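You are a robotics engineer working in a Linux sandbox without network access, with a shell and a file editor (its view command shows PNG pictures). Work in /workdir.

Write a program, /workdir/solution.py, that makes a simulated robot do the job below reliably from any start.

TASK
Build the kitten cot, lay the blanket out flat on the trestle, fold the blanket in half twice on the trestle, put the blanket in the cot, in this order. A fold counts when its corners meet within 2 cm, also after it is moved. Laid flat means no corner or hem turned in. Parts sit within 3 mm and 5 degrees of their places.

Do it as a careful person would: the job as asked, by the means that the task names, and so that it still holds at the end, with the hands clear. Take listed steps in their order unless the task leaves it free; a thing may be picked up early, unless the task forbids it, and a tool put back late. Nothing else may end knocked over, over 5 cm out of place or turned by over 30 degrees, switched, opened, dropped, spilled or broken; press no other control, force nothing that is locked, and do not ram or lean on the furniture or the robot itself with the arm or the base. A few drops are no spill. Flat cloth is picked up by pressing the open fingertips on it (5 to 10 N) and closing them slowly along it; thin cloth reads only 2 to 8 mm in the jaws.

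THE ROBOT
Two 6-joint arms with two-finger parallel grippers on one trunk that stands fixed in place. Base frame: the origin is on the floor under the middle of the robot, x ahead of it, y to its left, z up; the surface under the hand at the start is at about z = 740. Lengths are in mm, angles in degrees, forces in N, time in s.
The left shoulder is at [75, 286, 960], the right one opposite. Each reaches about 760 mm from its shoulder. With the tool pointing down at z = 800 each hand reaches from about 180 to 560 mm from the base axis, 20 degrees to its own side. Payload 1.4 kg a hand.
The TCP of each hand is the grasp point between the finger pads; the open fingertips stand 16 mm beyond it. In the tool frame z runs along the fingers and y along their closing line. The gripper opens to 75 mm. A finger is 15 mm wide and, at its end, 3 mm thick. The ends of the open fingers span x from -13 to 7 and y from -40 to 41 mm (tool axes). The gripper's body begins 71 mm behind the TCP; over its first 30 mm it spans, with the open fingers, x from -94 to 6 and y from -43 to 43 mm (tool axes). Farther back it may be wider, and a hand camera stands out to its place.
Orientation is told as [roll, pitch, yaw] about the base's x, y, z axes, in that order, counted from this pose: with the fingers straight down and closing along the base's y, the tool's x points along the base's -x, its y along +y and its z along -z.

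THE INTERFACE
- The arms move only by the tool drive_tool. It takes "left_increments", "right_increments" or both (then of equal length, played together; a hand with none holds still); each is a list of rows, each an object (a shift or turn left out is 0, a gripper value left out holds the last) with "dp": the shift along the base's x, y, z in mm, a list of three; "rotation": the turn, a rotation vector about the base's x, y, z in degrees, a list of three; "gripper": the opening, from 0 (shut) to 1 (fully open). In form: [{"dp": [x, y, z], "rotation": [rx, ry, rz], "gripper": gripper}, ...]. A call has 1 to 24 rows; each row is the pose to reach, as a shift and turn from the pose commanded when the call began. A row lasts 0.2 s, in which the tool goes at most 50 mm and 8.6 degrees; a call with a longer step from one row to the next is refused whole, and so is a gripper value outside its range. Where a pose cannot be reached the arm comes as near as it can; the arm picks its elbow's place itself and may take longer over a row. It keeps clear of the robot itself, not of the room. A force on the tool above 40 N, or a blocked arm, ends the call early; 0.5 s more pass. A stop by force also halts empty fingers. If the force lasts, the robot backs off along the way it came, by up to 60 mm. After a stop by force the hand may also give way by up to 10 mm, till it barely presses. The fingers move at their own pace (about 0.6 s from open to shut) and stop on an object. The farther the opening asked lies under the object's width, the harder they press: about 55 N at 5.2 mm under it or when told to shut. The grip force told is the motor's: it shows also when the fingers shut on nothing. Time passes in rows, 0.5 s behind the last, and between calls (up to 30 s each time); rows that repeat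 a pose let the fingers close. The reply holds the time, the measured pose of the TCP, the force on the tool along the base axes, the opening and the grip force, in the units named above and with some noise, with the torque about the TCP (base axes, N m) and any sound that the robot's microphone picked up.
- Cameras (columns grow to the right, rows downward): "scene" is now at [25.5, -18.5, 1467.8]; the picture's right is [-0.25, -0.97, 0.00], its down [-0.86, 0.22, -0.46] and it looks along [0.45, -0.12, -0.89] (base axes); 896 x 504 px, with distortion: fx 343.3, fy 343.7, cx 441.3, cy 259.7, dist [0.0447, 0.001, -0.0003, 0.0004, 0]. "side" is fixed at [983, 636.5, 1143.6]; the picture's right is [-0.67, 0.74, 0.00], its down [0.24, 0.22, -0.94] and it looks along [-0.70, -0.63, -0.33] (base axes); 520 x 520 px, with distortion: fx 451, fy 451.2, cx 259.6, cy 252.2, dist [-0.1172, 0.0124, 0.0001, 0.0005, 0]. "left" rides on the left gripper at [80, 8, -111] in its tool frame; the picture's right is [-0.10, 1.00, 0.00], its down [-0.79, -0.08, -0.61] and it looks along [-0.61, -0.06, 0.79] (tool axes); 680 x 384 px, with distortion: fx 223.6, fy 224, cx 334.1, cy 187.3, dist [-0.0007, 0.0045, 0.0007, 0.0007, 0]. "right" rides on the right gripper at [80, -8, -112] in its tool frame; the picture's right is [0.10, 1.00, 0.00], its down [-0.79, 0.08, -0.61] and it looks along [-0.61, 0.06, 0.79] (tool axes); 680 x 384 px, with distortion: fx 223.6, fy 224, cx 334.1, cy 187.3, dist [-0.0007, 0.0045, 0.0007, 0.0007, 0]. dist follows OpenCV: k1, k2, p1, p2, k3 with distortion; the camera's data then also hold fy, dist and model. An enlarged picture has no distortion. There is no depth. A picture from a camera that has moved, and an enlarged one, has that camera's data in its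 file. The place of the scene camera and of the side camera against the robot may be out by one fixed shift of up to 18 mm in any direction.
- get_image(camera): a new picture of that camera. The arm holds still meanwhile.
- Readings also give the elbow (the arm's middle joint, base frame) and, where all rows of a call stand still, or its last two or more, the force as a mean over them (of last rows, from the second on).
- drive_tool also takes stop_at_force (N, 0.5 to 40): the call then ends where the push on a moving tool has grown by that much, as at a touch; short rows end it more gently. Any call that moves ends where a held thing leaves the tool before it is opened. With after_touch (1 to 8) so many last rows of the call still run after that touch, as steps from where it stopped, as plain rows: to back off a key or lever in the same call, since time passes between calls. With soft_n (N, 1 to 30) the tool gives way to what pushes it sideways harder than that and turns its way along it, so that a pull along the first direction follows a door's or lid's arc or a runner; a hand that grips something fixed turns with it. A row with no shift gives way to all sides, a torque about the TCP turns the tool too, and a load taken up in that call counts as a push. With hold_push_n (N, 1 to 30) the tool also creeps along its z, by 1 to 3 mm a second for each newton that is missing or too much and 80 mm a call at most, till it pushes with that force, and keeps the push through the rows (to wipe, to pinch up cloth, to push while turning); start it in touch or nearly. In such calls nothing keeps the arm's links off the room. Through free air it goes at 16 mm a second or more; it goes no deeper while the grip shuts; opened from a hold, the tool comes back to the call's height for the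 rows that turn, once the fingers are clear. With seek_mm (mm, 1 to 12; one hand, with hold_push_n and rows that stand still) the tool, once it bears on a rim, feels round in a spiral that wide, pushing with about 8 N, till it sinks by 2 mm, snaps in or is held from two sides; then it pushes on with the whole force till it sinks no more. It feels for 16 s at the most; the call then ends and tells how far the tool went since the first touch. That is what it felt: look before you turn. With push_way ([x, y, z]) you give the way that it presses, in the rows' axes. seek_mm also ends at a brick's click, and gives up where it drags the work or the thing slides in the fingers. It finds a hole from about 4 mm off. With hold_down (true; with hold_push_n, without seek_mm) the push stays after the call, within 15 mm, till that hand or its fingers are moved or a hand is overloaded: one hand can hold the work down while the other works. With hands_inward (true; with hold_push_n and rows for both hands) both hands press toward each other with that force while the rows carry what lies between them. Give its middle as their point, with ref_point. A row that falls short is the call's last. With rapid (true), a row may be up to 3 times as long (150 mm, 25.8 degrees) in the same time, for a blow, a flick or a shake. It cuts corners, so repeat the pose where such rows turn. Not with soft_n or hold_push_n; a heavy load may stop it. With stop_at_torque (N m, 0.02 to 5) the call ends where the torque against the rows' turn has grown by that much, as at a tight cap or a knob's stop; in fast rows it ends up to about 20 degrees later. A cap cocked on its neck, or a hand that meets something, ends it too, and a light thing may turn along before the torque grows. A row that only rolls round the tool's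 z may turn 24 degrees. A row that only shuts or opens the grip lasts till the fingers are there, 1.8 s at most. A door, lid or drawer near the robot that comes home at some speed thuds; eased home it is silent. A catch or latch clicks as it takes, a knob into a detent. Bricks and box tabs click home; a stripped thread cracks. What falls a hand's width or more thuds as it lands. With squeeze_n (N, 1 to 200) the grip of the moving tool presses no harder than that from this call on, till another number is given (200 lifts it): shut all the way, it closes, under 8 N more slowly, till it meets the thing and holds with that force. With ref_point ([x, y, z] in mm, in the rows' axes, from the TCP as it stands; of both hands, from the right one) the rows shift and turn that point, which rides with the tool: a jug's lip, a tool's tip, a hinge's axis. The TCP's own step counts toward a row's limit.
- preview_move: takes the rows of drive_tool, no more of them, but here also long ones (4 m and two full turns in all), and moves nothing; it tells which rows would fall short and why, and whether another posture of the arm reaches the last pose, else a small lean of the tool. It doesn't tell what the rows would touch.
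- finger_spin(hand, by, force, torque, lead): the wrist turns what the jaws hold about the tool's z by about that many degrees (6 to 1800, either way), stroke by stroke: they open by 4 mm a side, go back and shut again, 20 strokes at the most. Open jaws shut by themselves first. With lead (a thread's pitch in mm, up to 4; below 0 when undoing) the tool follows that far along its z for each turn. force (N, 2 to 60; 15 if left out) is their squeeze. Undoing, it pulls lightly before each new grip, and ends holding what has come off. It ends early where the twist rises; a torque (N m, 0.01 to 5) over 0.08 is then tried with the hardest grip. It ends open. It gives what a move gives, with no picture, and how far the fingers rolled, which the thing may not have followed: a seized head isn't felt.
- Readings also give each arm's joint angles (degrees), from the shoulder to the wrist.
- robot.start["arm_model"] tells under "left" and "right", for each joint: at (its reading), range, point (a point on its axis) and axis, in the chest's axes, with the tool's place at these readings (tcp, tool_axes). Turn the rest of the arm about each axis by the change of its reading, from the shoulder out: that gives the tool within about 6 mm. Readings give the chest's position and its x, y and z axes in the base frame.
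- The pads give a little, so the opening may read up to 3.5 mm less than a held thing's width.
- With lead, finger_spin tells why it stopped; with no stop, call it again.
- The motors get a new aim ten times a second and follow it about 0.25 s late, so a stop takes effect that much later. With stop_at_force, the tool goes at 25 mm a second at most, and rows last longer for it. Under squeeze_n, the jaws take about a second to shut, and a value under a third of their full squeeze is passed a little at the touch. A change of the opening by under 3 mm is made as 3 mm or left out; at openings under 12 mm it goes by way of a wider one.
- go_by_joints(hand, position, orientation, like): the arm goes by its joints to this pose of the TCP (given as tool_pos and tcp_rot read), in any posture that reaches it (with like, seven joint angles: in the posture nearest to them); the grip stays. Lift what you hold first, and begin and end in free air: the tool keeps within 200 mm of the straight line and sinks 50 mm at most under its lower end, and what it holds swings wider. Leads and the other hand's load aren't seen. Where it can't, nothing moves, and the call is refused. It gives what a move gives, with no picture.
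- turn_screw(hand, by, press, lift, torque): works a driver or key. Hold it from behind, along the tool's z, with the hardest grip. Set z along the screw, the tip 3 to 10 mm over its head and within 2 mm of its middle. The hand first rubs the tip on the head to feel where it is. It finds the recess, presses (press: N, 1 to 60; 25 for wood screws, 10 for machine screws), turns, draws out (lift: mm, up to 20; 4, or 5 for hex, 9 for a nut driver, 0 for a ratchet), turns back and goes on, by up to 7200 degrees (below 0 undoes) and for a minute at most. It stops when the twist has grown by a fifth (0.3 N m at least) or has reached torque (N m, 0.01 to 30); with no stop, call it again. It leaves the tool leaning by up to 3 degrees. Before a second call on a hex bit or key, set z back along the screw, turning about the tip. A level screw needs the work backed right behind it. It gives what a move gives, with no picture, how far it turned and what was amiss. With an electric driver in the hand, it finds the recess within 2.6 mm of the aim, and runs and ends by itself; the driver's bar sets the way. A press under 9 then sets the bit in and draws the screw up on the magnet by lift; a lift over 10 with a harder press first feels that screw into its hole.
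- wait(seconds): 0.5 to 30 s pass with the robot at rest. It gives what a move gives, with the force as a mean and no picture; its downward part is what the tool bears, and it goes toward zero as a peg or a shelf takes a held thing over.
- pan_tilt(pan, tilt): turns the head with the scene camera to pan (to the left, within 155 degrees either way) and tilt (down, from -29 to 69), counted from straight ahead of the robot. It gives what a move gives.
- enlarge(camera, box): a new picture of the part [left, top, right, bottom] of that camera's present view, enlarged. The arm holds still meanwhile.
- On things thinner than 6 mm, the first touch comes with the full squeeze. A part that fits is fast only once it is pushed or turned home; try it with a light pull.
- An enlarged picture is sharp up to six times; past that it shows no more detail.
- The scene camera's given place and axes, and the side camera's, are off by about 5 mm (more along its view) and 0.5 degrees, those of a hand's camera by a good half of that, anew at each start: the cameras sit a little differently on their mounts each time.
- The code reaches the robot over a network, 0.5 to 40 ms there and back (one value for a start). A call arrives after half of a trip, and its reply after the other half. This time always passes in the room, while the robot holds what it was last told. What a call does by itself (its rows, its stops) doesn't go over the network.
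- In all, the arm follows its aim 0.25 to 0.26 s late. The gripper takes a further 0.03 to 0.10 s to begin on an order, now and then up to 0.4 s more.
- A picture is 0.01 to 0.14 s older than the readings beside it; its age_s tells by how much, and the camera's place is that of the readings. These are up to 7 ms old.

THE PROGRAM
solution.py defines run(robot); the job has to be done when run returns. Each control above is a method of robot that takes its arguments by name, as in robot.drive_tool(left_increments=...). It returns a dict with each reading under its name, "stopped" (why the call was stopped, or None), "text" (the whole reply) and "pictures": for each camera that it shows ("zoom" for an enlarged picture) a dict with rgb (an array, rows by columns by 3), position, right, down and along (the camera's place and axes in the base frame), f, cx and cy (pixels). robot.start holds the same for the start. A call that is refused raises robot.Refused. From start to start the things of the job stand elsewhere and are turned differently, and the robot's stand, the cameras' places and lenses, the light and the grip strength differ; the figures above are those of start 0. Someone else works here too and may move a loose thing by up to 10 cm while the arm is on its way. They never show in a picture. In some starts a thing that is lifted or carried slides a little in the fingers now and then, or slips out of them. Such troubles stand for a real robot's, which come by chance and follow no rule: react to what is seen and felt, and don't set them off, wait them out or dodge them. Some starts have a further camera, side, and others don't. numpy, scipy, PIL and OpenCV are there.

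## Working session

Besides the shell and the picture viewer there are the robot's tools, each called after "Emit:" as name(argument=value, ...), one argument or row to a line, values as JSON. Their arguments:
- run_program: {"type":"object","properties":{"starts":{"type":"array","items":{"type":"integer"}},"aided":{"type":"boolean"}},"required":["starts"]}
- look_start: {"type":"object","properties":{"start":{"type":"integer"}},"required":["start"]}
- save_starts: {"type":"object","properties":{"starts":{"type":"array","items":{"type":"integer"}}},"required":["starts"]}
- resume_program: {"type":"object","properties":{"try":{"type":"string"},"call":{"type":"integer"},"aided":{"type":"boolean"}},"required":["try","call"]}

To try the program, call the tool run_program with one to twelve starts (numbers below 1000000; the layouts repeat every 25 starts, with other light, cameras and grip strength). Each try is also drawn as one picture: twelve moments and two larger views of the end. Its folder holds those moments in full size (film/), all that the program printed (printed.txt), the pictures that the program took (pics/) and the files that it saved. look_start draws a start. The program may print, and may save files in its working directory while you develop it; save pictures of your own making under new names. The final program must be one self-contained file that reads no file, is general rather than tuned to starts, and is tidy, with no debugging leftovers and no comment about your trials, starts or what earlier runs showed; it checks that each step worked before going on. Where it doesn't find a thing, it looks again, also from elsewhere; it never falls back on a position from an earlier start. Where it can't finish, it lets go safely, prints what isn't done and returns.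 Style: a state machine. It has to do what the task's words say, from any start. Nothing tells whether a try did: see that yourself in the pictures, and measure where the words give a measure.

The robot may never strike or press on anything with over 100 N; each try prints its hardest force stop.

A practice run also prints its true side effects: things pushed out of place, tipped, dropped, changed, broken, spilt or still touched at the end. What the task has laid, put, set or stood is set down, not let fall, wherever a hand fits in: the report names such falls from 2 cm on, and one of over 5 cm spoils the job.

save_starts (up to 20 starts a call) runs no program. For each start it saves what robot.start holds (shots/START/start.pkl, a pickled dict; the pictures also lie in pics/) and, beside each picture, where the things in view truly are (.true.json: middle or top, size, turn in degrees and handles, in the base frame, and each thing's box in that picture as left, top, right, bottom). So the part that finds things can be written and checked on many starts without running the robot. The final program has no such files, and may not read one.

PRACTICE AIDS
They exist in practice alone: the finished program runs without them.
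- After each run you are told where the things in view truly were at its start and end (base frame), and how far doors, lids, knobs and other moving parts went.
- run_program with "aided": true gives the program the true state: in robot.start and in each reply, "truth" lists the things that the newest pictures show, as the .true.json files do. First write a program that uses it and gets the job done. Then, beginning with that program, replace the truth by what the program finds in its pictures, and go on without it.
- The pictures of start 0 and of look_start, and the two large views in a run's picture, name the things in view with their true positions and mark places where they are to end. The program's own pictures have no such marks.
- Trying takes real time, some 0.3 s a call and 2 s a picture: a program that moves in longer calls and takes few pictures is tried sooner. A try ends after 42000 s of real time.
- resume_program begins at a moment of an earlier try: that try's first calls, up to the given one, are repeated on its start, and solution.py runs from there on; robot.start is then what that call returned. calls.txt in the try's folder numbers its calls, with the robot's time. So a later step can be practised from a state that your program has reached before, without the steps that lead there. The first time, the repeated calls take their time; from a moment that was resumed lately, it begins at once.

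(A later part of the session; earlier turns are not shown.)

```bash
cd /workdir && cat src/j_job.py && cat dev/sol_loop.py && cat dev/lib.py
```

```text
# ---------------------------------------------------------------- the job

class State(enum.Enum):
    """The steps of the job in their order, each with the number of times that it may be begun."""

    SURVEY = "find the things", 3
    FETCH_BOARD = "take the boards from the rack", 10
    PASS_BOARD = "pass the boards from hand to hand", 16
    INSERT_BOARD = "slide the boards into the cot's posts", 10
    CHECK_BOARD = "check that the boards are seated", 10
    MAKE_ROOM = "make room for the blanket", 14
    SPREAD = "lay the blanket out flat", 40
    FOLD_ONCE = "fold the blanket in half", 24
    FOLD_TWICE = "fold the blanket in half again", 20
    DRAW_COT_NEAR = "draw the cot up to the blanket", 16
    TUCK_IN = "put the blanket in the cot", 10
    CHECK_BED = "check that the blanket lies folded in the cot", 14
    TIDY_UP = "slide the cot and the rack back", 4
    INSPECT = "check how the blanket lies", 150
    WITHDRAW = "take the hands clear", 3
    DONE = "", 0

    def __init__(self, task, attempts):
        self.task, self.attempts = task, attempts


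FOLDED = 205, 265
# How a step needs the blanket to lie: its size, and how far the sides and the corners may be from that.
NEEDS = {State.FOLD_ONCE: ((392, 515), 14, 13), State.FOLD_TWICE: ((200, 525), 30, 30),
         State.DRAW_COT_NEAR: (FOLDED, 40, 35), State.TUCK_IN: (FOLDED, 40, 35)}


class Job:
    """The state machine: each state has a method that does its step, checks it and names the next state."""

    def __init__(self, robot):
        self.rig = Rig(robot)
        self.scene = Scene(self.rig)
        self.builder, self.cloth = Builder(self.rig, self.scene), Cloth(self.rig, self.scene)
        self.spreader, self.folder = Spreader(self.cloth), Folder(self.cloth)
        self.begun, self.setbacks = dict.fromkeys(State, 0), dict.fromkeys(State, 0)
        self.homes = self.outline = self.due = None
        self.roomy = self.folded = False

    def run(self, state=State.SURVEY):
        while self.begun[state] < state.attempts:
            self.begun[state] += 1
            trace("STATE", state.name, job=(self, state))
            try:
                following = getattr(self, state.name.lower())()
                self.setbacks[state], state = 0, following
            except Exception as trouble:
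                print("Could not %s: %s." % (state.task, trouble))
                trace("", why(trouble), quiet=True)
                self.setbacks[state] += 1
                state = self.recover(state)
        if state is not State.DONE:
            self.give_up(state)

    def recover(self, state):
        """Gets the hands into a safe state after a setback, and names the state to go on from."""
        if state in (State.FETCH_BOARD, State.PASS_BOARD, State.INSERT_BOARD):
            self.builder.back_off()
            return State.PASS_BOARD if self.builder.holder else State.CHECK_BOARD if self.builder.placed else State.FETCH_BOARD
        if state in (State.MAKE_ROOM, State.DRAW_COT_NEAR, State.TIDY_UP):
            self.builder.back_off()
        if state in (State.SPREAD, State.FOLD_ONCE, State.FOLD_TWICE, State.TUCK_IN):
            self.cloth.put_down()
            return State.INSPECT
        return state

    def give_up(self, state):
            if self.builder.holder:
                self.builder.put_back(self.board())
            self.scene.rest(which=2)
        steps = list(State)
        print("Not done: %s." % "; ".join(step.task for step in steps[steps.index(state):-1]))

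    def board(self):
        return next(name for name in BOARDS if name not in self.scene.seated)

    def survey(self):
        self.scene.survey()
        self.homes = {name: getattr(self.scene, name) for name in ("cot", "rack", "leaflet")}
        return State.FETCH_BOARD

    def fetch_board(self):
        scene, name = self.scene, self.board()
        if self.setbacks[State.FETCH_BOARD]:
            scene.rest(which=2)
            scene.find_cot()
            self.rig.look()
            scene.seek_rack([other for other in BOARDS if other not in scene.seated])
        self.builder.bring_within_reach(name)
        self.builder.fetch(name)
        return State.PASS_BOARD

    def pass_board(self):
        if self.builder.can_insert(self.board()):
            return State.INSERT_BOARD
        self.builder.pass_on(self.board())
        return State.PASS_BOARD

    def insert_board(self):
        self.builder.insert(self.board())
        return State.CHECK_BOARD

    def check_board(self):
        self.builder.check_seat(self.board())
        return State.FETCH_BOARD if len(self.scene.seated) < len(BOARDS) else State.MAKE_ROOM

    def make_room(self):
        """Slides the rack, the leaflet and the cot aside as far as the flat blanket needs it."""
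        scene, cloth = self.scene, self.cloth
        aside = shift(-100 * scene.table[:3, 1]) @ self.homes["cot"]
        scene.find_cot()
        if scene.heap and scene.room(scene.heap[0][:3, 3], rack=None, leaflet=None) < 0:
            scene.heap = None
        cloth.choose_spot(cot=aside, rack=None, leaflet=nudge(self.homes["leaflet"], scene.table)[1])
        spot = Boxes([(cloth.spot, np.r_[HEM - 500 * EZ, HEM + 500 * EZ])])

        def crowded(cot):
            return max(min(45, spot.distance(apply(aside, COT_RIM)).min()) - spot.distance(apply(cot, COT_RIM)).min(), 0)

        if spot.distance(apply(scene.rack, RACK)).min() < 70 and self.setbacks[State.MAKE_ROOM] < 2:
            scene.find_empty_rack()
            places = np.concatenate([frame(turn(EZ, yaw) @ scene.rack[:3, :3], scene.places(15, 40)) for yaw in range(-30, 31, 15)])
            points = apply(places, RACK)
            costs = (np.maximum(120 - spot.distance(points).min(1), 0) + astray(places, scene.rack, RACK) / 4
                     + 1e3 * ~(scene.on_table(points, 10) & (scene.room(points, rack=None) > 40) & (points[..., 0] > 230)).all(1))
            self.builder.slide_rack(places[np.argsort(costs)[:200]])
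        if spot.distance(apply(scene.leaflet, FOOT_LINE)).min() < 40 and astray(scene.leaflet, self.homes["leaflet"], FOOT_LINE) < 10:
            self.builder.nudge_leaflet()
        for allowed in (8, 12, 20):
            if crowded(scene.cot) > allowed and self.setbacks[State.MAKE_ROOM] < 3:
                self.builder.drag_cot(lambda cot: crowded(cot) / 5 + astray(cot, self.homes["cot"]) / 60, 4000, 160)
        cloth.choose_spot()
        self.roomy, self.due = True, State.FOLD_ONCE
        return State.INSPECT

    def inspect(self):
        """Goes on to the step that is due if the blanket lies as that step needs it, or else lays it out anew."""
        self.outline, state = self.cloth.look(), self.due
        if state in NEEDS and self.setbacks[state] < 2 + (state is State.TUCK_IN) and self.scene.room(self.outline.points.mean(0)) > 60:
            size, *allowed = NEEDS[state]
            if np.less(misfit(self.outline, self.cloth.way(), size), allowed).all():
                return state
        self.setbacks.update(dict.fromkeys(NEEDS, 0))
        return State.SPREAD if self.roomy else State.MAKE_ROOM

    def shape(self):
        return self.outline, rectangle(self.outline, self.cloth.way())

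    def spread(self):
        afresh, self.folded, self.due = self.folded or self.setbacks[State.SPREAD] % 3 == 2, False, State.FOLD_ONCE
        self.spreader.spread(self.outline, afresh)
        return State.INSPECT

    def fold_once(self):
        self.folder.fold_once(*self.shape())
        self.folded, self.due = True, State.FOLD_TWICE
        return State.INSPECT

    def fold_twice(self):
        self.folder.fold_twice(*self.shape())
        self.due = State.DRAW_COT_NEAR
        return State.INSPECT

    def draw_cot_near(self):
        """Slides the folded blanket to where its corners can be scooped up, and the cot to where both hands reach into it."""
        scene, transfer, self.roomy = self.scene, Transfer(*self.shape()), False
        if transfer.overreach()[0] > 15:
            self.folder.draw_near(transfer)
            return State.INSPECT
        scene.find_cot()
        places = np.concatenate([frame(turn(EZ, yaw) @ self.homes["cot"][:3, :3], scene.places(10, 150)) for yaw in range(-14, 8, 7)])
        places = places[np.abs(norm(places[:, :3, 3] - self.outline.points.mean(0)) - 330) < 60]
        places = places[self.builder.free_for_cot(places, 30)]
        self.builder.steer_cot(min(places, key=lambda cot: transfer.strain(cot) + astray(cot, scene.cot) / 100), 22)
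        self.due = State.TUCK_IN
        return State.INSPECT

    def tuck_in(self):
        self.builder.spared = self.folder.tuck_in(Transfer(*self.shape()))
        return State.CHECK_BED

    def check_bed(self):
        """Checks that the blanket lies within the rails and is about as large as it was on the trestle."""
        outline = self.cloth.look(apply(self.scene.cot, COT_RIM))
        self.scene.find_cot()
        rim = apply(inverse(self.scene.cot), outline.picture.raised(outline.points, TABLE_Z + COT_FLOOR + 20))
        trace("bed", rim.min(0), rim.max(0), enclosed(rim) / np.prod(FOLDED))
        if (np.abs(rim[:, :2]) < (150, 175)).all() and 0.75 < enclosed(rim) / np.prod(FOLDED) < 1.1:
            return State.TIDY_UP
        return State.INSPECT

    def tidy_up(self):
        scene, homes = self.scene, self.homes
        scene.heap = None
        scene.find_cot()
        self.builder.steer_cot(homes["cot"], 25)
        for allowed in (20, 30):
            if astray(scene.rack, homes["rack"], RACK) > allowed:
                scene.find_empty_rack()
                self.builder.slide_rack([homes["rack"]])
        return State.WITHDRAW

    def withdraw(self):
        self.scene.rest(which=2)
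        return State.DONE


def run(robot):
    Job(robot).run()
import sys; sys.path.insert(0,'/workdir/dev')
from lib import *
@guard
def run(robot):
    VERBOSE[0]=False; CAP[0]=880; VARY.update(SPREAD={'slant':[10,30]},TUCK_IN={'follow':[1.1,1.35]})
    Job.tidy_up=lambda j:State.INSPECT
    whole(robot); log('END')
import glob,json,os,sys,pickle,time
for _f in sorted(glob.glob('/workdir/src/*.py')):
    exec(compile(open(_f).read(),_f,'exec'))
from PIL import Image
np.set_printoptions(precision=1,suppress=True,linewidth=170)
def load(path):
    d=json.load(open(path[:-4]+'.json')); d['rgb']=np.array(Image.open(path).convert('RGB'))
    p=Picture(d); p.path=path; return p
def save(path,img): Image.fromarray(np.asarray(img).astype(np.uint8)).save(path)
def mosaic(imgs,cols,path='/tmp/m.png',w=None):
    imgs=[np.dstack([i]*3) if i.ndim==2 else i for i in imgs]
    if w: imgs=[cv2.resize(i,(w,int(i.shape[0]*w/i.shape[1])),interpolation=cv2.INTER_AREA) for i in imgs]
    h=max(i.shape[0] for i in imgs);w=max(i.shape[1] for i in imgs);rows=-(-len(imgs)//cols)
    m=np.zeros((h*rows,w*cols,3),np.uint8)
    for k,i in enumerate(imgs): m[h*(k//cols):h*(k//cols)+i.shape[0],w*(k%cols):w*(k%cols)+i.shape[1]]=i
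    save(path,m)
def label(img,t,at=(4,14)):
    cv2.putText(img,str(t),at,0,0.5,(0,0,0),3);cv2.putText(img,str(t),at,0,0.5,(255,255,0),1);return img
def truth(s):
    d={}
    for s2 in (s%25,s%25+25):
        for f in glob.glob(f'/workdir/shots/{s2}/pics/*.true.json'):
            for o in json.load(open(f))['things']: d[o['name']]=o
    return d
import re
def start_no(): return int(re.search(r'start(\d+)',os.getcwd()).group(1))
def log(*a):
    with open('log.txt','a') as f: f.write(' '.join(map(str,a))+'\n')
class Spy:
    """dev wrapper: logs every call and keeps truth"""
    def __init__(s,robot):
        s._r=robot; s.start=robot.start; s.Refused=robot.Refused; s.T={o['name']:o for o in robot.start.get('truth',[])}; s.n=0; s.t0=time.time()
        s.f=open('calls.pkl','wb'); SPY[0]=s; s.t=0; pickle.dump(robot.start,open('start.pkl','wb')); open('src.txt','w').write(''.join(open(f).read() for f in sorted(glob.glob('/workdir/src/*.py'))))
    def __getattr__(s,name):
        def call(**k):
            r=getattr(s._r,name)(**k); s.n+=1; s.t=r.get('t',s.t)
            s.T.update({o['name']:o for o in r.get('truth',[])})
            pickle.dump((s.n,name,k,{a:b for a,b in r.items() if a!='pictures'},time.time()-s.t0),s.f); s.f.flush()
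            extra=[l for l in r['text'].split('\n') if not re.match(r'(t:|left_|right_|chest|head pan|taken|\S+ joints allow|[\d.]+ times|stops so far)',l)]
            if extra or r['stopped']: log('   #',s.n,name,r.get('t'),extra)
            return r
        return call
def box(c,size,yaw=0):
    return np.array([np.array(c)+turn(EZ,yaw)@(np.array(s)*size/2) for s in itertools.product((-1,1),repeat=3)])
def calls(d):
    out=[];f=open(d+'/calls.pkl','rb')
    try:
        while True: out.append(pickle.load(f))
    except Exception: return out
def pic(d):
    p=Picture.__new__(Picture); p.__dict__=dict(d); p.rgb=p.rgb.astype(np.float32); return p
def draw(p,parts,pose,img=None,col=(255,255,0),covers=()):
    img=u8(p) if img is None else img
    for u in outline(p,parts,pose,covers)[1]: cv2.circle(img,tuple((u*16).astype(int)),12,col,-1,cv2.LINE_AA,4)
    return img

def u8(p): return np.clip(p.rgb,0,255).astype(np.uint8)
SPY=[None]; _k=[0]
def fmt(x):
    if isinstance(x,(float,np.floating)): return f'{x:.2f}'
    return str(x)
def trace(*a,show=None,img=None,outline=None,hands=(),board=None,pose=None,keep=None,quiet=False,grips=None,stage=None,job=None,peek=None,tuck=None,flap=None,marked=None,keep_at=None,state=None):
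    s=SPY[0]
    if quiet: return
    if s is None: print(*map(fmt,a)); return
    tag=''
    if keep is not None and KEEP[0]:
        pk=lambda p: {**p.__dict__,'rgb':u8(p)}
        pickle.dump(([pk(p) for p in keep[0]],*keep[1:],dict(s.T)),open(f'k{s.n:03d}.pkl','wb'))
    if board and s.T:
        if pose is None: s.get_image(camera='scene')
        if board in s.T:
            o=s.T[board]; c=s.T['kitten cot'] if 'kitten cot' in s.T else s.T['cot']; C=frame(turn(EZ,c['yaw']),at_height(c.get('centre',c.get('top')),740)); mid=(0,0,o['size'][2]/2)
            t=apply(inverse(C),o['centre'])
            if pose is None: a+=('TRUE',t-apply(SEATS[board],mid),wrap(o['yaw']-c['yaw']),o['tilt'])
            else: a+=('ERR',apply(pose,mid)-t,wrap(heading(pose[:3,0])-o['yaw']+c['yaw']))
    if outline is not None:
        img=show_outline(outline,s.T); pickle.dump((s.n,outline.points,s.T.get('blanket')),open(f'o{s.n:03d}.pkl','wb'))
    if stage:
        c,f=stage; p=c.rig.close_up(np.array([e+turn(EZ,f.way)@v for e in f.ends.values() for v in block((50,-f.length/2-50),(-40,40),[0])]),0); C=np.array(s.T['blanket']['own_corners'],float)-c.off; A=turn(EZ,f.way); tips={h:tip(c.rig.pose(h)) for h in HANDS}
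        pickle.dump(({**p.__dict__,'rgb':u8(p)},C,f,tips,{h:c.rig.joints(h) for h in HANDS}),open(f's{s.n:03d}.pkl','wb')); i=lambda v:np.round(v).astype(int).tolist()
        for h in HANDS:
            near=C[np.abs((C-f.ends[h])@A[:,1])<90]; near=near[np.argsort(near[:,2])]
< truncated lines 309-334 >
...ps; ims=[cv2.resize(np.asarray(s.enlarge(camera=h,box=[250,130,430,270])['pictures']['zoom']['rgb']).astype(np.uint8),(360,280)) for h in nips]; img=np.concatenate(ims,1)
        if 'blanket' in s.T:
            C=np.array(s.T['blanket']['own_corners'])
            for h,n in nips.items():
                d=C-tip(rig.pose(h)); d=d[np.argsort(norm(d))]; d=d[norm(d)<max(norm(d[0])+1,70)]; a+=('CORNER',(d@turn(EZ,n.closing+180*(n.back<0))).astype(int).tolist())
    if hands and VERBOSE[0]:
        ims=[np.asarray(s.get_image(camera=h)['pictures'][h]['rgb']).astype(np.uint8) for h in hands if h in s.start['pictures']]
        ims=[cv2.resize(i[120:384,190:490],(575,506),interpolation=cv2.INTER_CUBIC) if i.shape[0]==384 else cv2.resize(i,(506,506)) if i.shape[0]==520 else cv2.resize(i[:,150:750],(600,506)) for i in ims]
        img=np.concatenate(ims,1)
    if (outline is not None or hands) and 'blanket' in s.T: a=a+('TRUE',np.array(s.T['blanket']['own_corners']).astype(int).tolist(),s.T['blanket'].get('lies_open'))
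    if state:
        c=state[0]; c.rig.close_up(apply(c.scene.cot,COT_RIM),0); C=np.array(s.T['blanket']['own_corners'],float)[c.ids][[1,0,3,2]]; v=c.scene.cot[:3,1]*np.sign(c.scene.cot[0,1]); A=np.array([np.cross(v,EZ),v,EZ]).T
        log('FOLD'+state[1],*((C[1:]-at_height(C[0],740))@A).round().astype(int).tolist(),'max',int(max(norm((p-q)[:2]) for p in C for q in C)))
    if keep_at: checkpoint(keep_at[0].rig,*keep_at)
    if show is not None or img is not None:
        _k[0]+=1; tag=f'd{_k[0]:03d}_{a[0]}.jpg'.replace(' ','_'); Image.fromarray(draw(*show) if img is None else img).save(tag,quality=88)
    log(f'[{s.n} t={s.t} r={time.time()-s.t0:.0f}]',*map(fmt,a),tag)
def show_outline(o,T=None,marks=()):
    p=o.picture; im=u8(p)
    for u in p.pixels(o.points[::2]): cv2.circle(im,tuple((u*16).astype(int)),10,(255,255,0),-1,cv2.LINE_AA,4)
    for t in o.tips():
        u=p.pixels(t.point); cv2.circle(im,tuple(u.astype(int)),5,(0,255,255),1); label(im,f'{t.score:.2f}',tuple(p.pixels(t.point-22*toward(t.inward)).astype(int)-(14,-4)))
    if T is not None and 'blanket' in T:
        for i,c in enumerate(T['blanket']['own_corners']):
            u=p.pixels(c).astype(int); cv2.drawMarker(im,tuple(u),(255,255,255),cv2.MARKER_CROSS,12,1); cv2.putText(im,str(i),tuple(u+(5,-5)),0,0.7,(255,255,255),2)
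    for m in marks: cv2.drawMarker(im,tuple(p.pixels(m).astype(int)),(0,0,255),cv2.MARKER_TILTED_CROSS,10,2)
    return im

VERBOSE=[True]; KEEP=[False]
import traceback
def guard(f):
    def run(robot):
        globals()["print"]=log
        try: f(Spy(robot))
        except Exception as e:
            tb=traceback.extract_tb(e.__traceback__); log('EXC',repr(e)[:300],[(t.name,t.lineno) for t in tb[1:]])
    return run
class Ideal:
    """offline robot: goes exactly where told"""
    class Refused(Exception): pass
    def __init__(s,pan=-4):
        s.P={h:rest_pose(h,2) for h in HANDS}; s.G={h:75. for h in HANDS}; s.t=0; s.rows=[]
        a=turn(EZ,pan)@turn(EY,55)
        s.start=s.r(); s.start['pictures']={'scene':dict(rgb=np.zeros((504,896,3)),position=[27,-3,1468],right=-a[:,1],down=-a[:,2],along=a[:,0],f=343,cx=448,cy=252)}
        for h in HANDS:
            R=s.P[h][:3,:3]; sd=SIDE[h]; s.start['pictures'][h]=dict(rgb=np.zeros((384,680,3)),position=apply(s.P[h],(80,8*sd,-111)),right=R@[-.1*sd,1,0],down=R@[-.79,-.08*sd,-.61],along=R@[-.61,-.06*sd,.79],f=224,cx=340,cy=192)
    def r(s):
        d={'stopped':None,'t':s.t,'text':''}
        for h in HANDS:
            d[h+'_tool_pos']=s.P[h][:3,3].copy(); d[h+'_tcp_rot']=Rotation.from_matrix(s.P[h][:3,:3]@DOWN).as_euler('xyz',True); d[h+'_finger_gap']=max(s.G[h],8); d[h+'_contact_force']=[0,0,0]
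        return d
    def drive_tool(s,**k):
        for h in HANDS:
            if h+'_increments' in k:
                rows=k[h+'_increments']; P=s.P[h]; n=len(rows)
                for row in rows:
                    s.P[h]=frame(turn(row.get('rotation',[0,0,0]))@P[:3,:3],P[:3,3]+row['dp']); s.G[h]=row.get('gripper',s.G[h]/75)*75; s.rows.append((h,s.P[h]))
        s.t+=0.2*n+0.5
        return s.r()
def offline(s):
    L=pickle.load(open('/workdir/dev/layouts.pkl','rb'))[s]
    g=Rig(Ideal(heading(L['table'][:3,0])-4)); sc=Scene(g)
    sc.table,sc.table_size,sc.cot,sc.rack,sc.leaflet=L['table'],np.array([740.,1380]),L['cot'],L['rack'],L['leaflet']
    sc.boards={n:sc.rack@RACK_SLOT[n] for n in BOARDS}; sc.expect_blanket(truth(s)['blanket']['corners'])
    return g,sc
def sub(f,a,b):
    f='/workdir/src/'+[x for x in os.listdir('/workdir/src') if x.startswith(f)][0]; s=open(f).read(); assert s.count(a)==1,(f,s.count(a),a); open(f,'w').write(s.replace(a,b))
def prepared(robot):
    """dev: survey, cached per start number"""
    g=Rig(robot); sc=Scene(g); f=f'/workdir/dev/cache/{start_no()}.pkl'
    if os.path.exists(f):
        d=pickle.load(open(f,'rb')); sc.__dict__.update(d['scene']); g.gains,g.correction=d['gains'],d['correction']
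        for h in HANDS: g.calibration[h]=Calibration(h,d['cal'][h]); g.goal[h]=g.pose(h)
        sc.body=Boxes((shift(np.mean(list(d['cal'].values()),0)[:3]),p) for p in BODY)
        g.reading=robot.pan_tilt(pan=d['pan'],tilt=55); sc.rest(which=2); g.look()
    else:
        sc.survey(); pan=[c[2]['pan'] for c in calls('.') if c[1]=='pan_tilt'][-1]
        pickle.dump(dict(scene={k:v for k,v in sc.__dict__.items() if k!='rig'},gains=g.gains,correction=g.correction,cal={h:g.calibration[h].values for h in HANDS},pan=pan),open(f,'wb'))
    return g,sc
def cut(f,a,b,new):
    f='/workdir/src/'+[x for x in os.listdir('/workdir/src') if x.startswith(f)][0]; s=open(f).read(); i=s.index(a); j=s.index(b,i) if b else len(s); open(f,'w').write(s[:i]+new+s[j:])

class Replay:
    """feeds a recorded try back to the program"""
    class Refused(Exception): pass
    def __init__(s,d,start):
        s.C=calls(d); s.files=sorted(f for f in glob.glob(d+'/pics/*.png') if not os.path.basename(f).startswith('000')); s.n=0; s.T={}
        s.files.sort(key=lambda f:int(os.path.basename(f).split('_')[0]))
        f=d+'/start.pkl'
        s.start=pickle.load(open(f if os.path.exists(f) else f'/workdir/shots/{start}/start.pkl','rb'))
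    def __getattr__(s,name):
        def call(**k):
            if s.n>=len(s.C): raise EOFError
            c=s.C[s.n]; s.n+=1; assert c[1]==name,(s.n,c[1],name)
            r=dict(c[3]); s.T.update({o['name']:o for o in r.get('truth',[])})
            if name in ('enlarge','get_image'):
                f=s.files.pop(0); d=json.load(open(f[:-4]+'.json')); d['rgb']=np.array(Image.open(f).convert('RGB'))
                r['pictures']={'zoom' if name=='enlarge' else k['camera']:d}
            return r
        return call
def checkpoint(g,*objs):
    r=g.robot; g.robot=None; rd=g.reading; g.reading={a:b for a,b in rd.items() if a!='pictures'}
    pickle.dump((g,)+objs,open(f'cp{r.n}.pkl','wb')); g.robot=r; log('checkpoint',r.n)
def restore(robot,path):
    o=pickle.load(open(path,'rb')); o[0].robot=robot; robot.start['pictures']={'scene':0,'left':0,'right':0,**pickle.load(open(os.path.dirname(path)+'/start.pkl','rb'))['pictures']}; return o

def why(e): log('TROUBLE',str(e)[:150],[(t.name,t.lineno) for t in traceback.extract_tb(e.__traceback__)[1:]])

VARY={}; _rng=np.random.default_rng()
def vary(VARY):
    d={}
    for k,v in VARY.items(): x=v[_rng.integers(len(v))]; d.update(zip(k.split(','),x) if ',' in k else {k:x})
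    for k,x in d.items(): (Q if k in Q else P)[k]=x
    log('FOLDV',d)
def film(c,hand='right'):
    t=tip(c.rig.pose(hand)); m=(t+at_height(SPY[0].T['blanket']['centre'] if t[2]>1100 and t[1]>-250 else c.scene.cot[:3,3],770))/2
    p=c.rig.close_up(m+block((-190,190),(-190,190),[0]),0); return cv2.resize(u8(p),(p.size[0]*270//p.size[1],270),interpolation=cv2.INTER_AREA)

HALT=[]; PEEK=[]; CAP=[1e9]
def side_view(at,w=170,h=80,size=(640,300)):
    s=SPY[0]; p=Picture(pickle.load(open(f'/workdir/shots/{start_no()}/start.pkl','rb'))['pictures']['side']); u=p.pixels(at); k=np.array([w,h])*p.focal[0]/norm(p.eye-at)
    return cv2.resize(np.asarray(s.enlarge(camera='side',box=[int(v) for v in np.clip(np.r_[u-k,u+k],0,520)])['pictures']['zoom']['rgb']).astype(np.uint8),size,interpolation=cv2.INTER_AREA)
def sheet(ims,cols=3):
    ims=ims+[ims[0]*0]*(-len(ims)%cols); trace('scoop',img=np.concatenate([np.concatenate(ims[i:i+cols],1) for i in range(0,len(ims),cols)],0))
def pop():
    L=open('/workdir/dev/queue.txt').read().strip().split('\n'); open('/workdir/dev/queue.txt','w').write('\n'.join(L[1:])); log('BEGIN',time.ctime(),L[0]); return L[0]
def fold_state(c,o,tag):
    """offsets from the bottom corner: along the long side outward, across outward, height"""
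    C=np.array(SPY[0].T['blanket']['own_corners'],float); way=c.way() if tag!='COT' else heading(c.scene.cot[:3,1]*np.sign(c.scene.cot[0,1])); R=rectangle(o,way); sides=norm(np.roll(R,-1,0)-R).astype(int)
    u=unit(R[1]+R[0]-R[2]-R[3]); A=np.array([u,np.cross(EZ,u),EZ]).T; rel=lambda i,j:((C[c.ids[i]]-at_height(C[c.ids[j]],740))@A).round().astype(int).tolist()
    if tag=='FLAT': c.ids=[int(np.argmin(norm(C-r))) for r in R]; D=(C[c.ids]-R)[:,:2]; c.off=np.r_[np.median(D,0),0]; log('FOLD0',sides,norm(D-np.median(D,0)).astype(int),C[c.ids,2].astype(int)-740,SPY[0].T['blanket']['lies_open']); return R
    if tag=='1': log('FOLD1',sides,'A',rel(3,2),'B',rel(0,1))
    else: log('FOLD'+tag,sides,rel(0,1),rel(3,1),rel(2,1),'max',int(max(norm((a-b)[:2]) for a in C for b in C)))
    ps=[c.rig.close_up(R[k]+block((-75,45),(-60,60),[10])+(0,15*s,0),0) for k,s in ((1,1),(2,-1))[:1+(tag=='1')]] if tag!='COT' else [c.rig.close_up(C.mean(0)+block((-60,60),(-60,60),[0]),0)]
    pickle.dump((tag,[{**p.__dict__,'rgb':u8(p)} for p in [o.picture]+ps],R,C[c.ids]),open(f'z{SPY[0].n:03d}.pkl','wb')); trace('zoom',img=np.concatenate([cv2.resize(u8(p),(500,500),interpolation=cv2.INTER_AREA) for p in ps],1))
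    return R
def whole(robot,first='FETCH_BOARD'):
    g,sc=prepared(robot); j=Job(robot); j.rig,j.scene,j.homes=g,sc,dict(cot=sc.cot,rack=sc.rack,leaflet=sc.leaflet); j.builder,j.cloth=Builder(g,sc),Cloth(g,sc); j.spreader,j.folder=Spreader(j.cloth),Folder(j.cloth)
    if first=='MAKE_ROOM': no_build()
    j.run(State[first]); return j
def again(robot,run,call):
    g,j,st=restore(robot,f'/workdir/runs/{run}_start{start_no()}/cp{call}.pkl'); j.begun[st]-=1; return j,st
class _Old(pickle.Unpickler):
    def find_class(s,m,n): return (lambda v:next(x for x in State if x.task==v[0])) if n=='State' else super().find_class(m,n)
def again(robot,run,call):
    d=f'/workdir/runs/{run}_start{start_no()}'; g,j,st=_Old(open(f'{d}/cp{call}.pkl','rb')).load(); g.robot=robot; robot.t=g.reading['t']; robot.n=call; open('start.pkl','wb').write(open(d+'/start.pkl','rb').read())
    robot.start['pictures']={'scene':0,'left':0,'right':0,**pickle.load(open(d+'/start.pkl','rb'))['pictures']}
    j.begun={**dict.fromkeys(State,0),**j.begun}; j.setbacks={**dict.fromkeys(State,0),**j.setbacks}; j.begun[st]-=1
    if not isinstance(j.setbacks,dict): j.setbacks=dict.fromkeys(State,0); j.due=st; j.spreader.shortfall=15.
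    return j,st
def try_tuck(robot,run,call,see=True,whole=False,**k):
    j,st=again(robot,run,call); [(Q if a in Q and not a.startswith('P') else P).update({a.lstrip('P'):b}) for a,b in k.items()]; c=j.cloth
    if see: PEEK[:]=['right',[]]
    if not whole:
        def stop(*a,**k): raise SystemError('halt')
        c.carry=stop
    try: j.tuck_in(); j.scene.rest(which=2); fold_state(c,c.look(),'COT')
    finally:
        if see: sheet(PEEK[1],5)

def no_build():
    global RIBS,RIB_GRASPS
    RIBS,RIB_GRASPS=12.,RACK_SLOT['footboard']@shift(0,0,50)@frame(turn(EX,12))@plate_grasps([0],[0],range(-50,51,10))@shift(-TIP)
    def f(sc): sc.boards={n:sc.rack@RACK_SLOT[n] for n in BOARDS}
    Scene.find_empty_rack=f
def shots(d):
    """call number -> (picture file, last arm reading, truth)"""
    files=sorted((f for f in glob.glob(d+'/pics/*.png') if not os.path.basename(f).startswith('000')),key=lambda f:int(os.path.basename(f).split('_')[0])); out={}; rd=None; T={}
    for c in calls(d):
        T={**T,**{o['name']:o for o in c[3].get('truth',[])}}
        if 'left_tool_pos' in c[3]: rd=c[3]
        if c[1] in('enlarge','get_image'): out[c[0]]=(files.pop(0),rd,T,c[2]['camera'])
    return out
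def job_at(d,call):
    n=max(k for k in (int(re.search(r'cp(\d+)',f)[1]) for f in glob.glob(d+'/cp*.pkl')) if k<=call); return _Old(open(f'{d}/cp{n}.pkl','rb')).load()[1]
class Still:
    """hands out recorded pictures"""
    def __init__(s,S,zoom=None,scene=None): s.S,s.z,s.s=S,zoom,scene
    def _p(s,n):
        f=s.S[n][0]; d=json.load(open(f[:-4]+'.json')); d['rgb']=np.array(Image.open(f).convert('RGB')); return d
    def enlarge(s,**k): return {'pictures':{'zoom':s._p(s.z)}}
    def get_image(s,**k): return {'pictures':{'scene':s._p(s.s)}}

def setq(k): [(P if a in P else Q).update({a:b}) for a,b in k.items()]
def mid(robot,run,call):
    d=f'/workdir/runs/{run}_start{start_no()}'; g,*o=_Old(open(f'{d}/cp{call}.pkl','rb')).load(); g.robot=robot; robot.t=g.reading['t']; robot.n=call; open('start.pkl','wb').write(open(d+'/start.pkl','rb').read())
    robot.start['pictures']={'scene':0,'left':0,'right':0,**pickle.load(open(d+'/start.pkl','rb'))['pictures']}; return o
def try_lay(robot,run,call,**k):
    f,tr=mid(robot,run,call); setq(k); f.lay_in(tr); c=f.cloth; fold_state(c,c.look(apply(f.scene.cot,COT_RIM)),'COT')
def try_all(robot,run,call,**k):
    j,st=again(robot,run,call); setq(k); c=j.cloth; j.tuck_in(); fold_state(c,c.look(apply(j.scene.cot,COT_RIM)),'COT')
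def try_leave(robot,run,call,**k):
    f,fo=mid(robot,run,call); setq(k); f.leave(fo); c=f.cloth; fold_state(c,c.look(),str(fo.layers))
def stroke(f,tr,hand,pts,closing=0,opening=60,pace=.3,sway=0,nod=0):
    """pts: (run from the held edge, outward from the middle, up from the floor)"""
    c,rig=f.cloth,f.rig; bed=tr.bed(f.scene.cot); side=tr.sides[hand]; way=heading(bed[:3,0]); o=np.ravel(opening)
    pts=[(*pts[0][:2],90)]+list(pts)+[(*pts[-1][:2],90)]
    path=c.plan({hand:[Station(apply(bed,(a,side*b,u)),way+closing*side,nod*side,(1,.5,2),pinching(nod*side),max(o),1,give=0,sway=sway*side) for a,b,u in pts]})[0][hand]
    rig.travel({hand:path[0]},f.scene.boxes('blanket'),{hand:o[0]}); rig.move({hand:path[1]},bias={hand:rig.sag([hand])[hand]+rig.lean(hand,-Q.get("push",4)*EZ)},pace=.5); log('at',apply(inverse(bed),tip(rig.pose(hand))))
    rig.move({hand:path[2:-1]},{hand:o},pace=pace,rows=5); log('to',apply(inverse(bed),tip(rig.pose(hand)))); rig.move({hand:path[-1]},pace=.5)
def try_pat(robot,run,call,strokes,**k):
    f,tr=mid(robot,run,call); setq(k); f.lay_in(tr); c=f.cloth
    for s in strokes: stroke(f,tr,*s); fold_state(c,c.look(apply(f.scene.cot,COT_RIM)),'COT')
exec(compile(open('/workdir/dev/t2.py').read(),'t2','exec'))

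Scene.body=Boxes((np.eye(4),p) for p in BODY)
```

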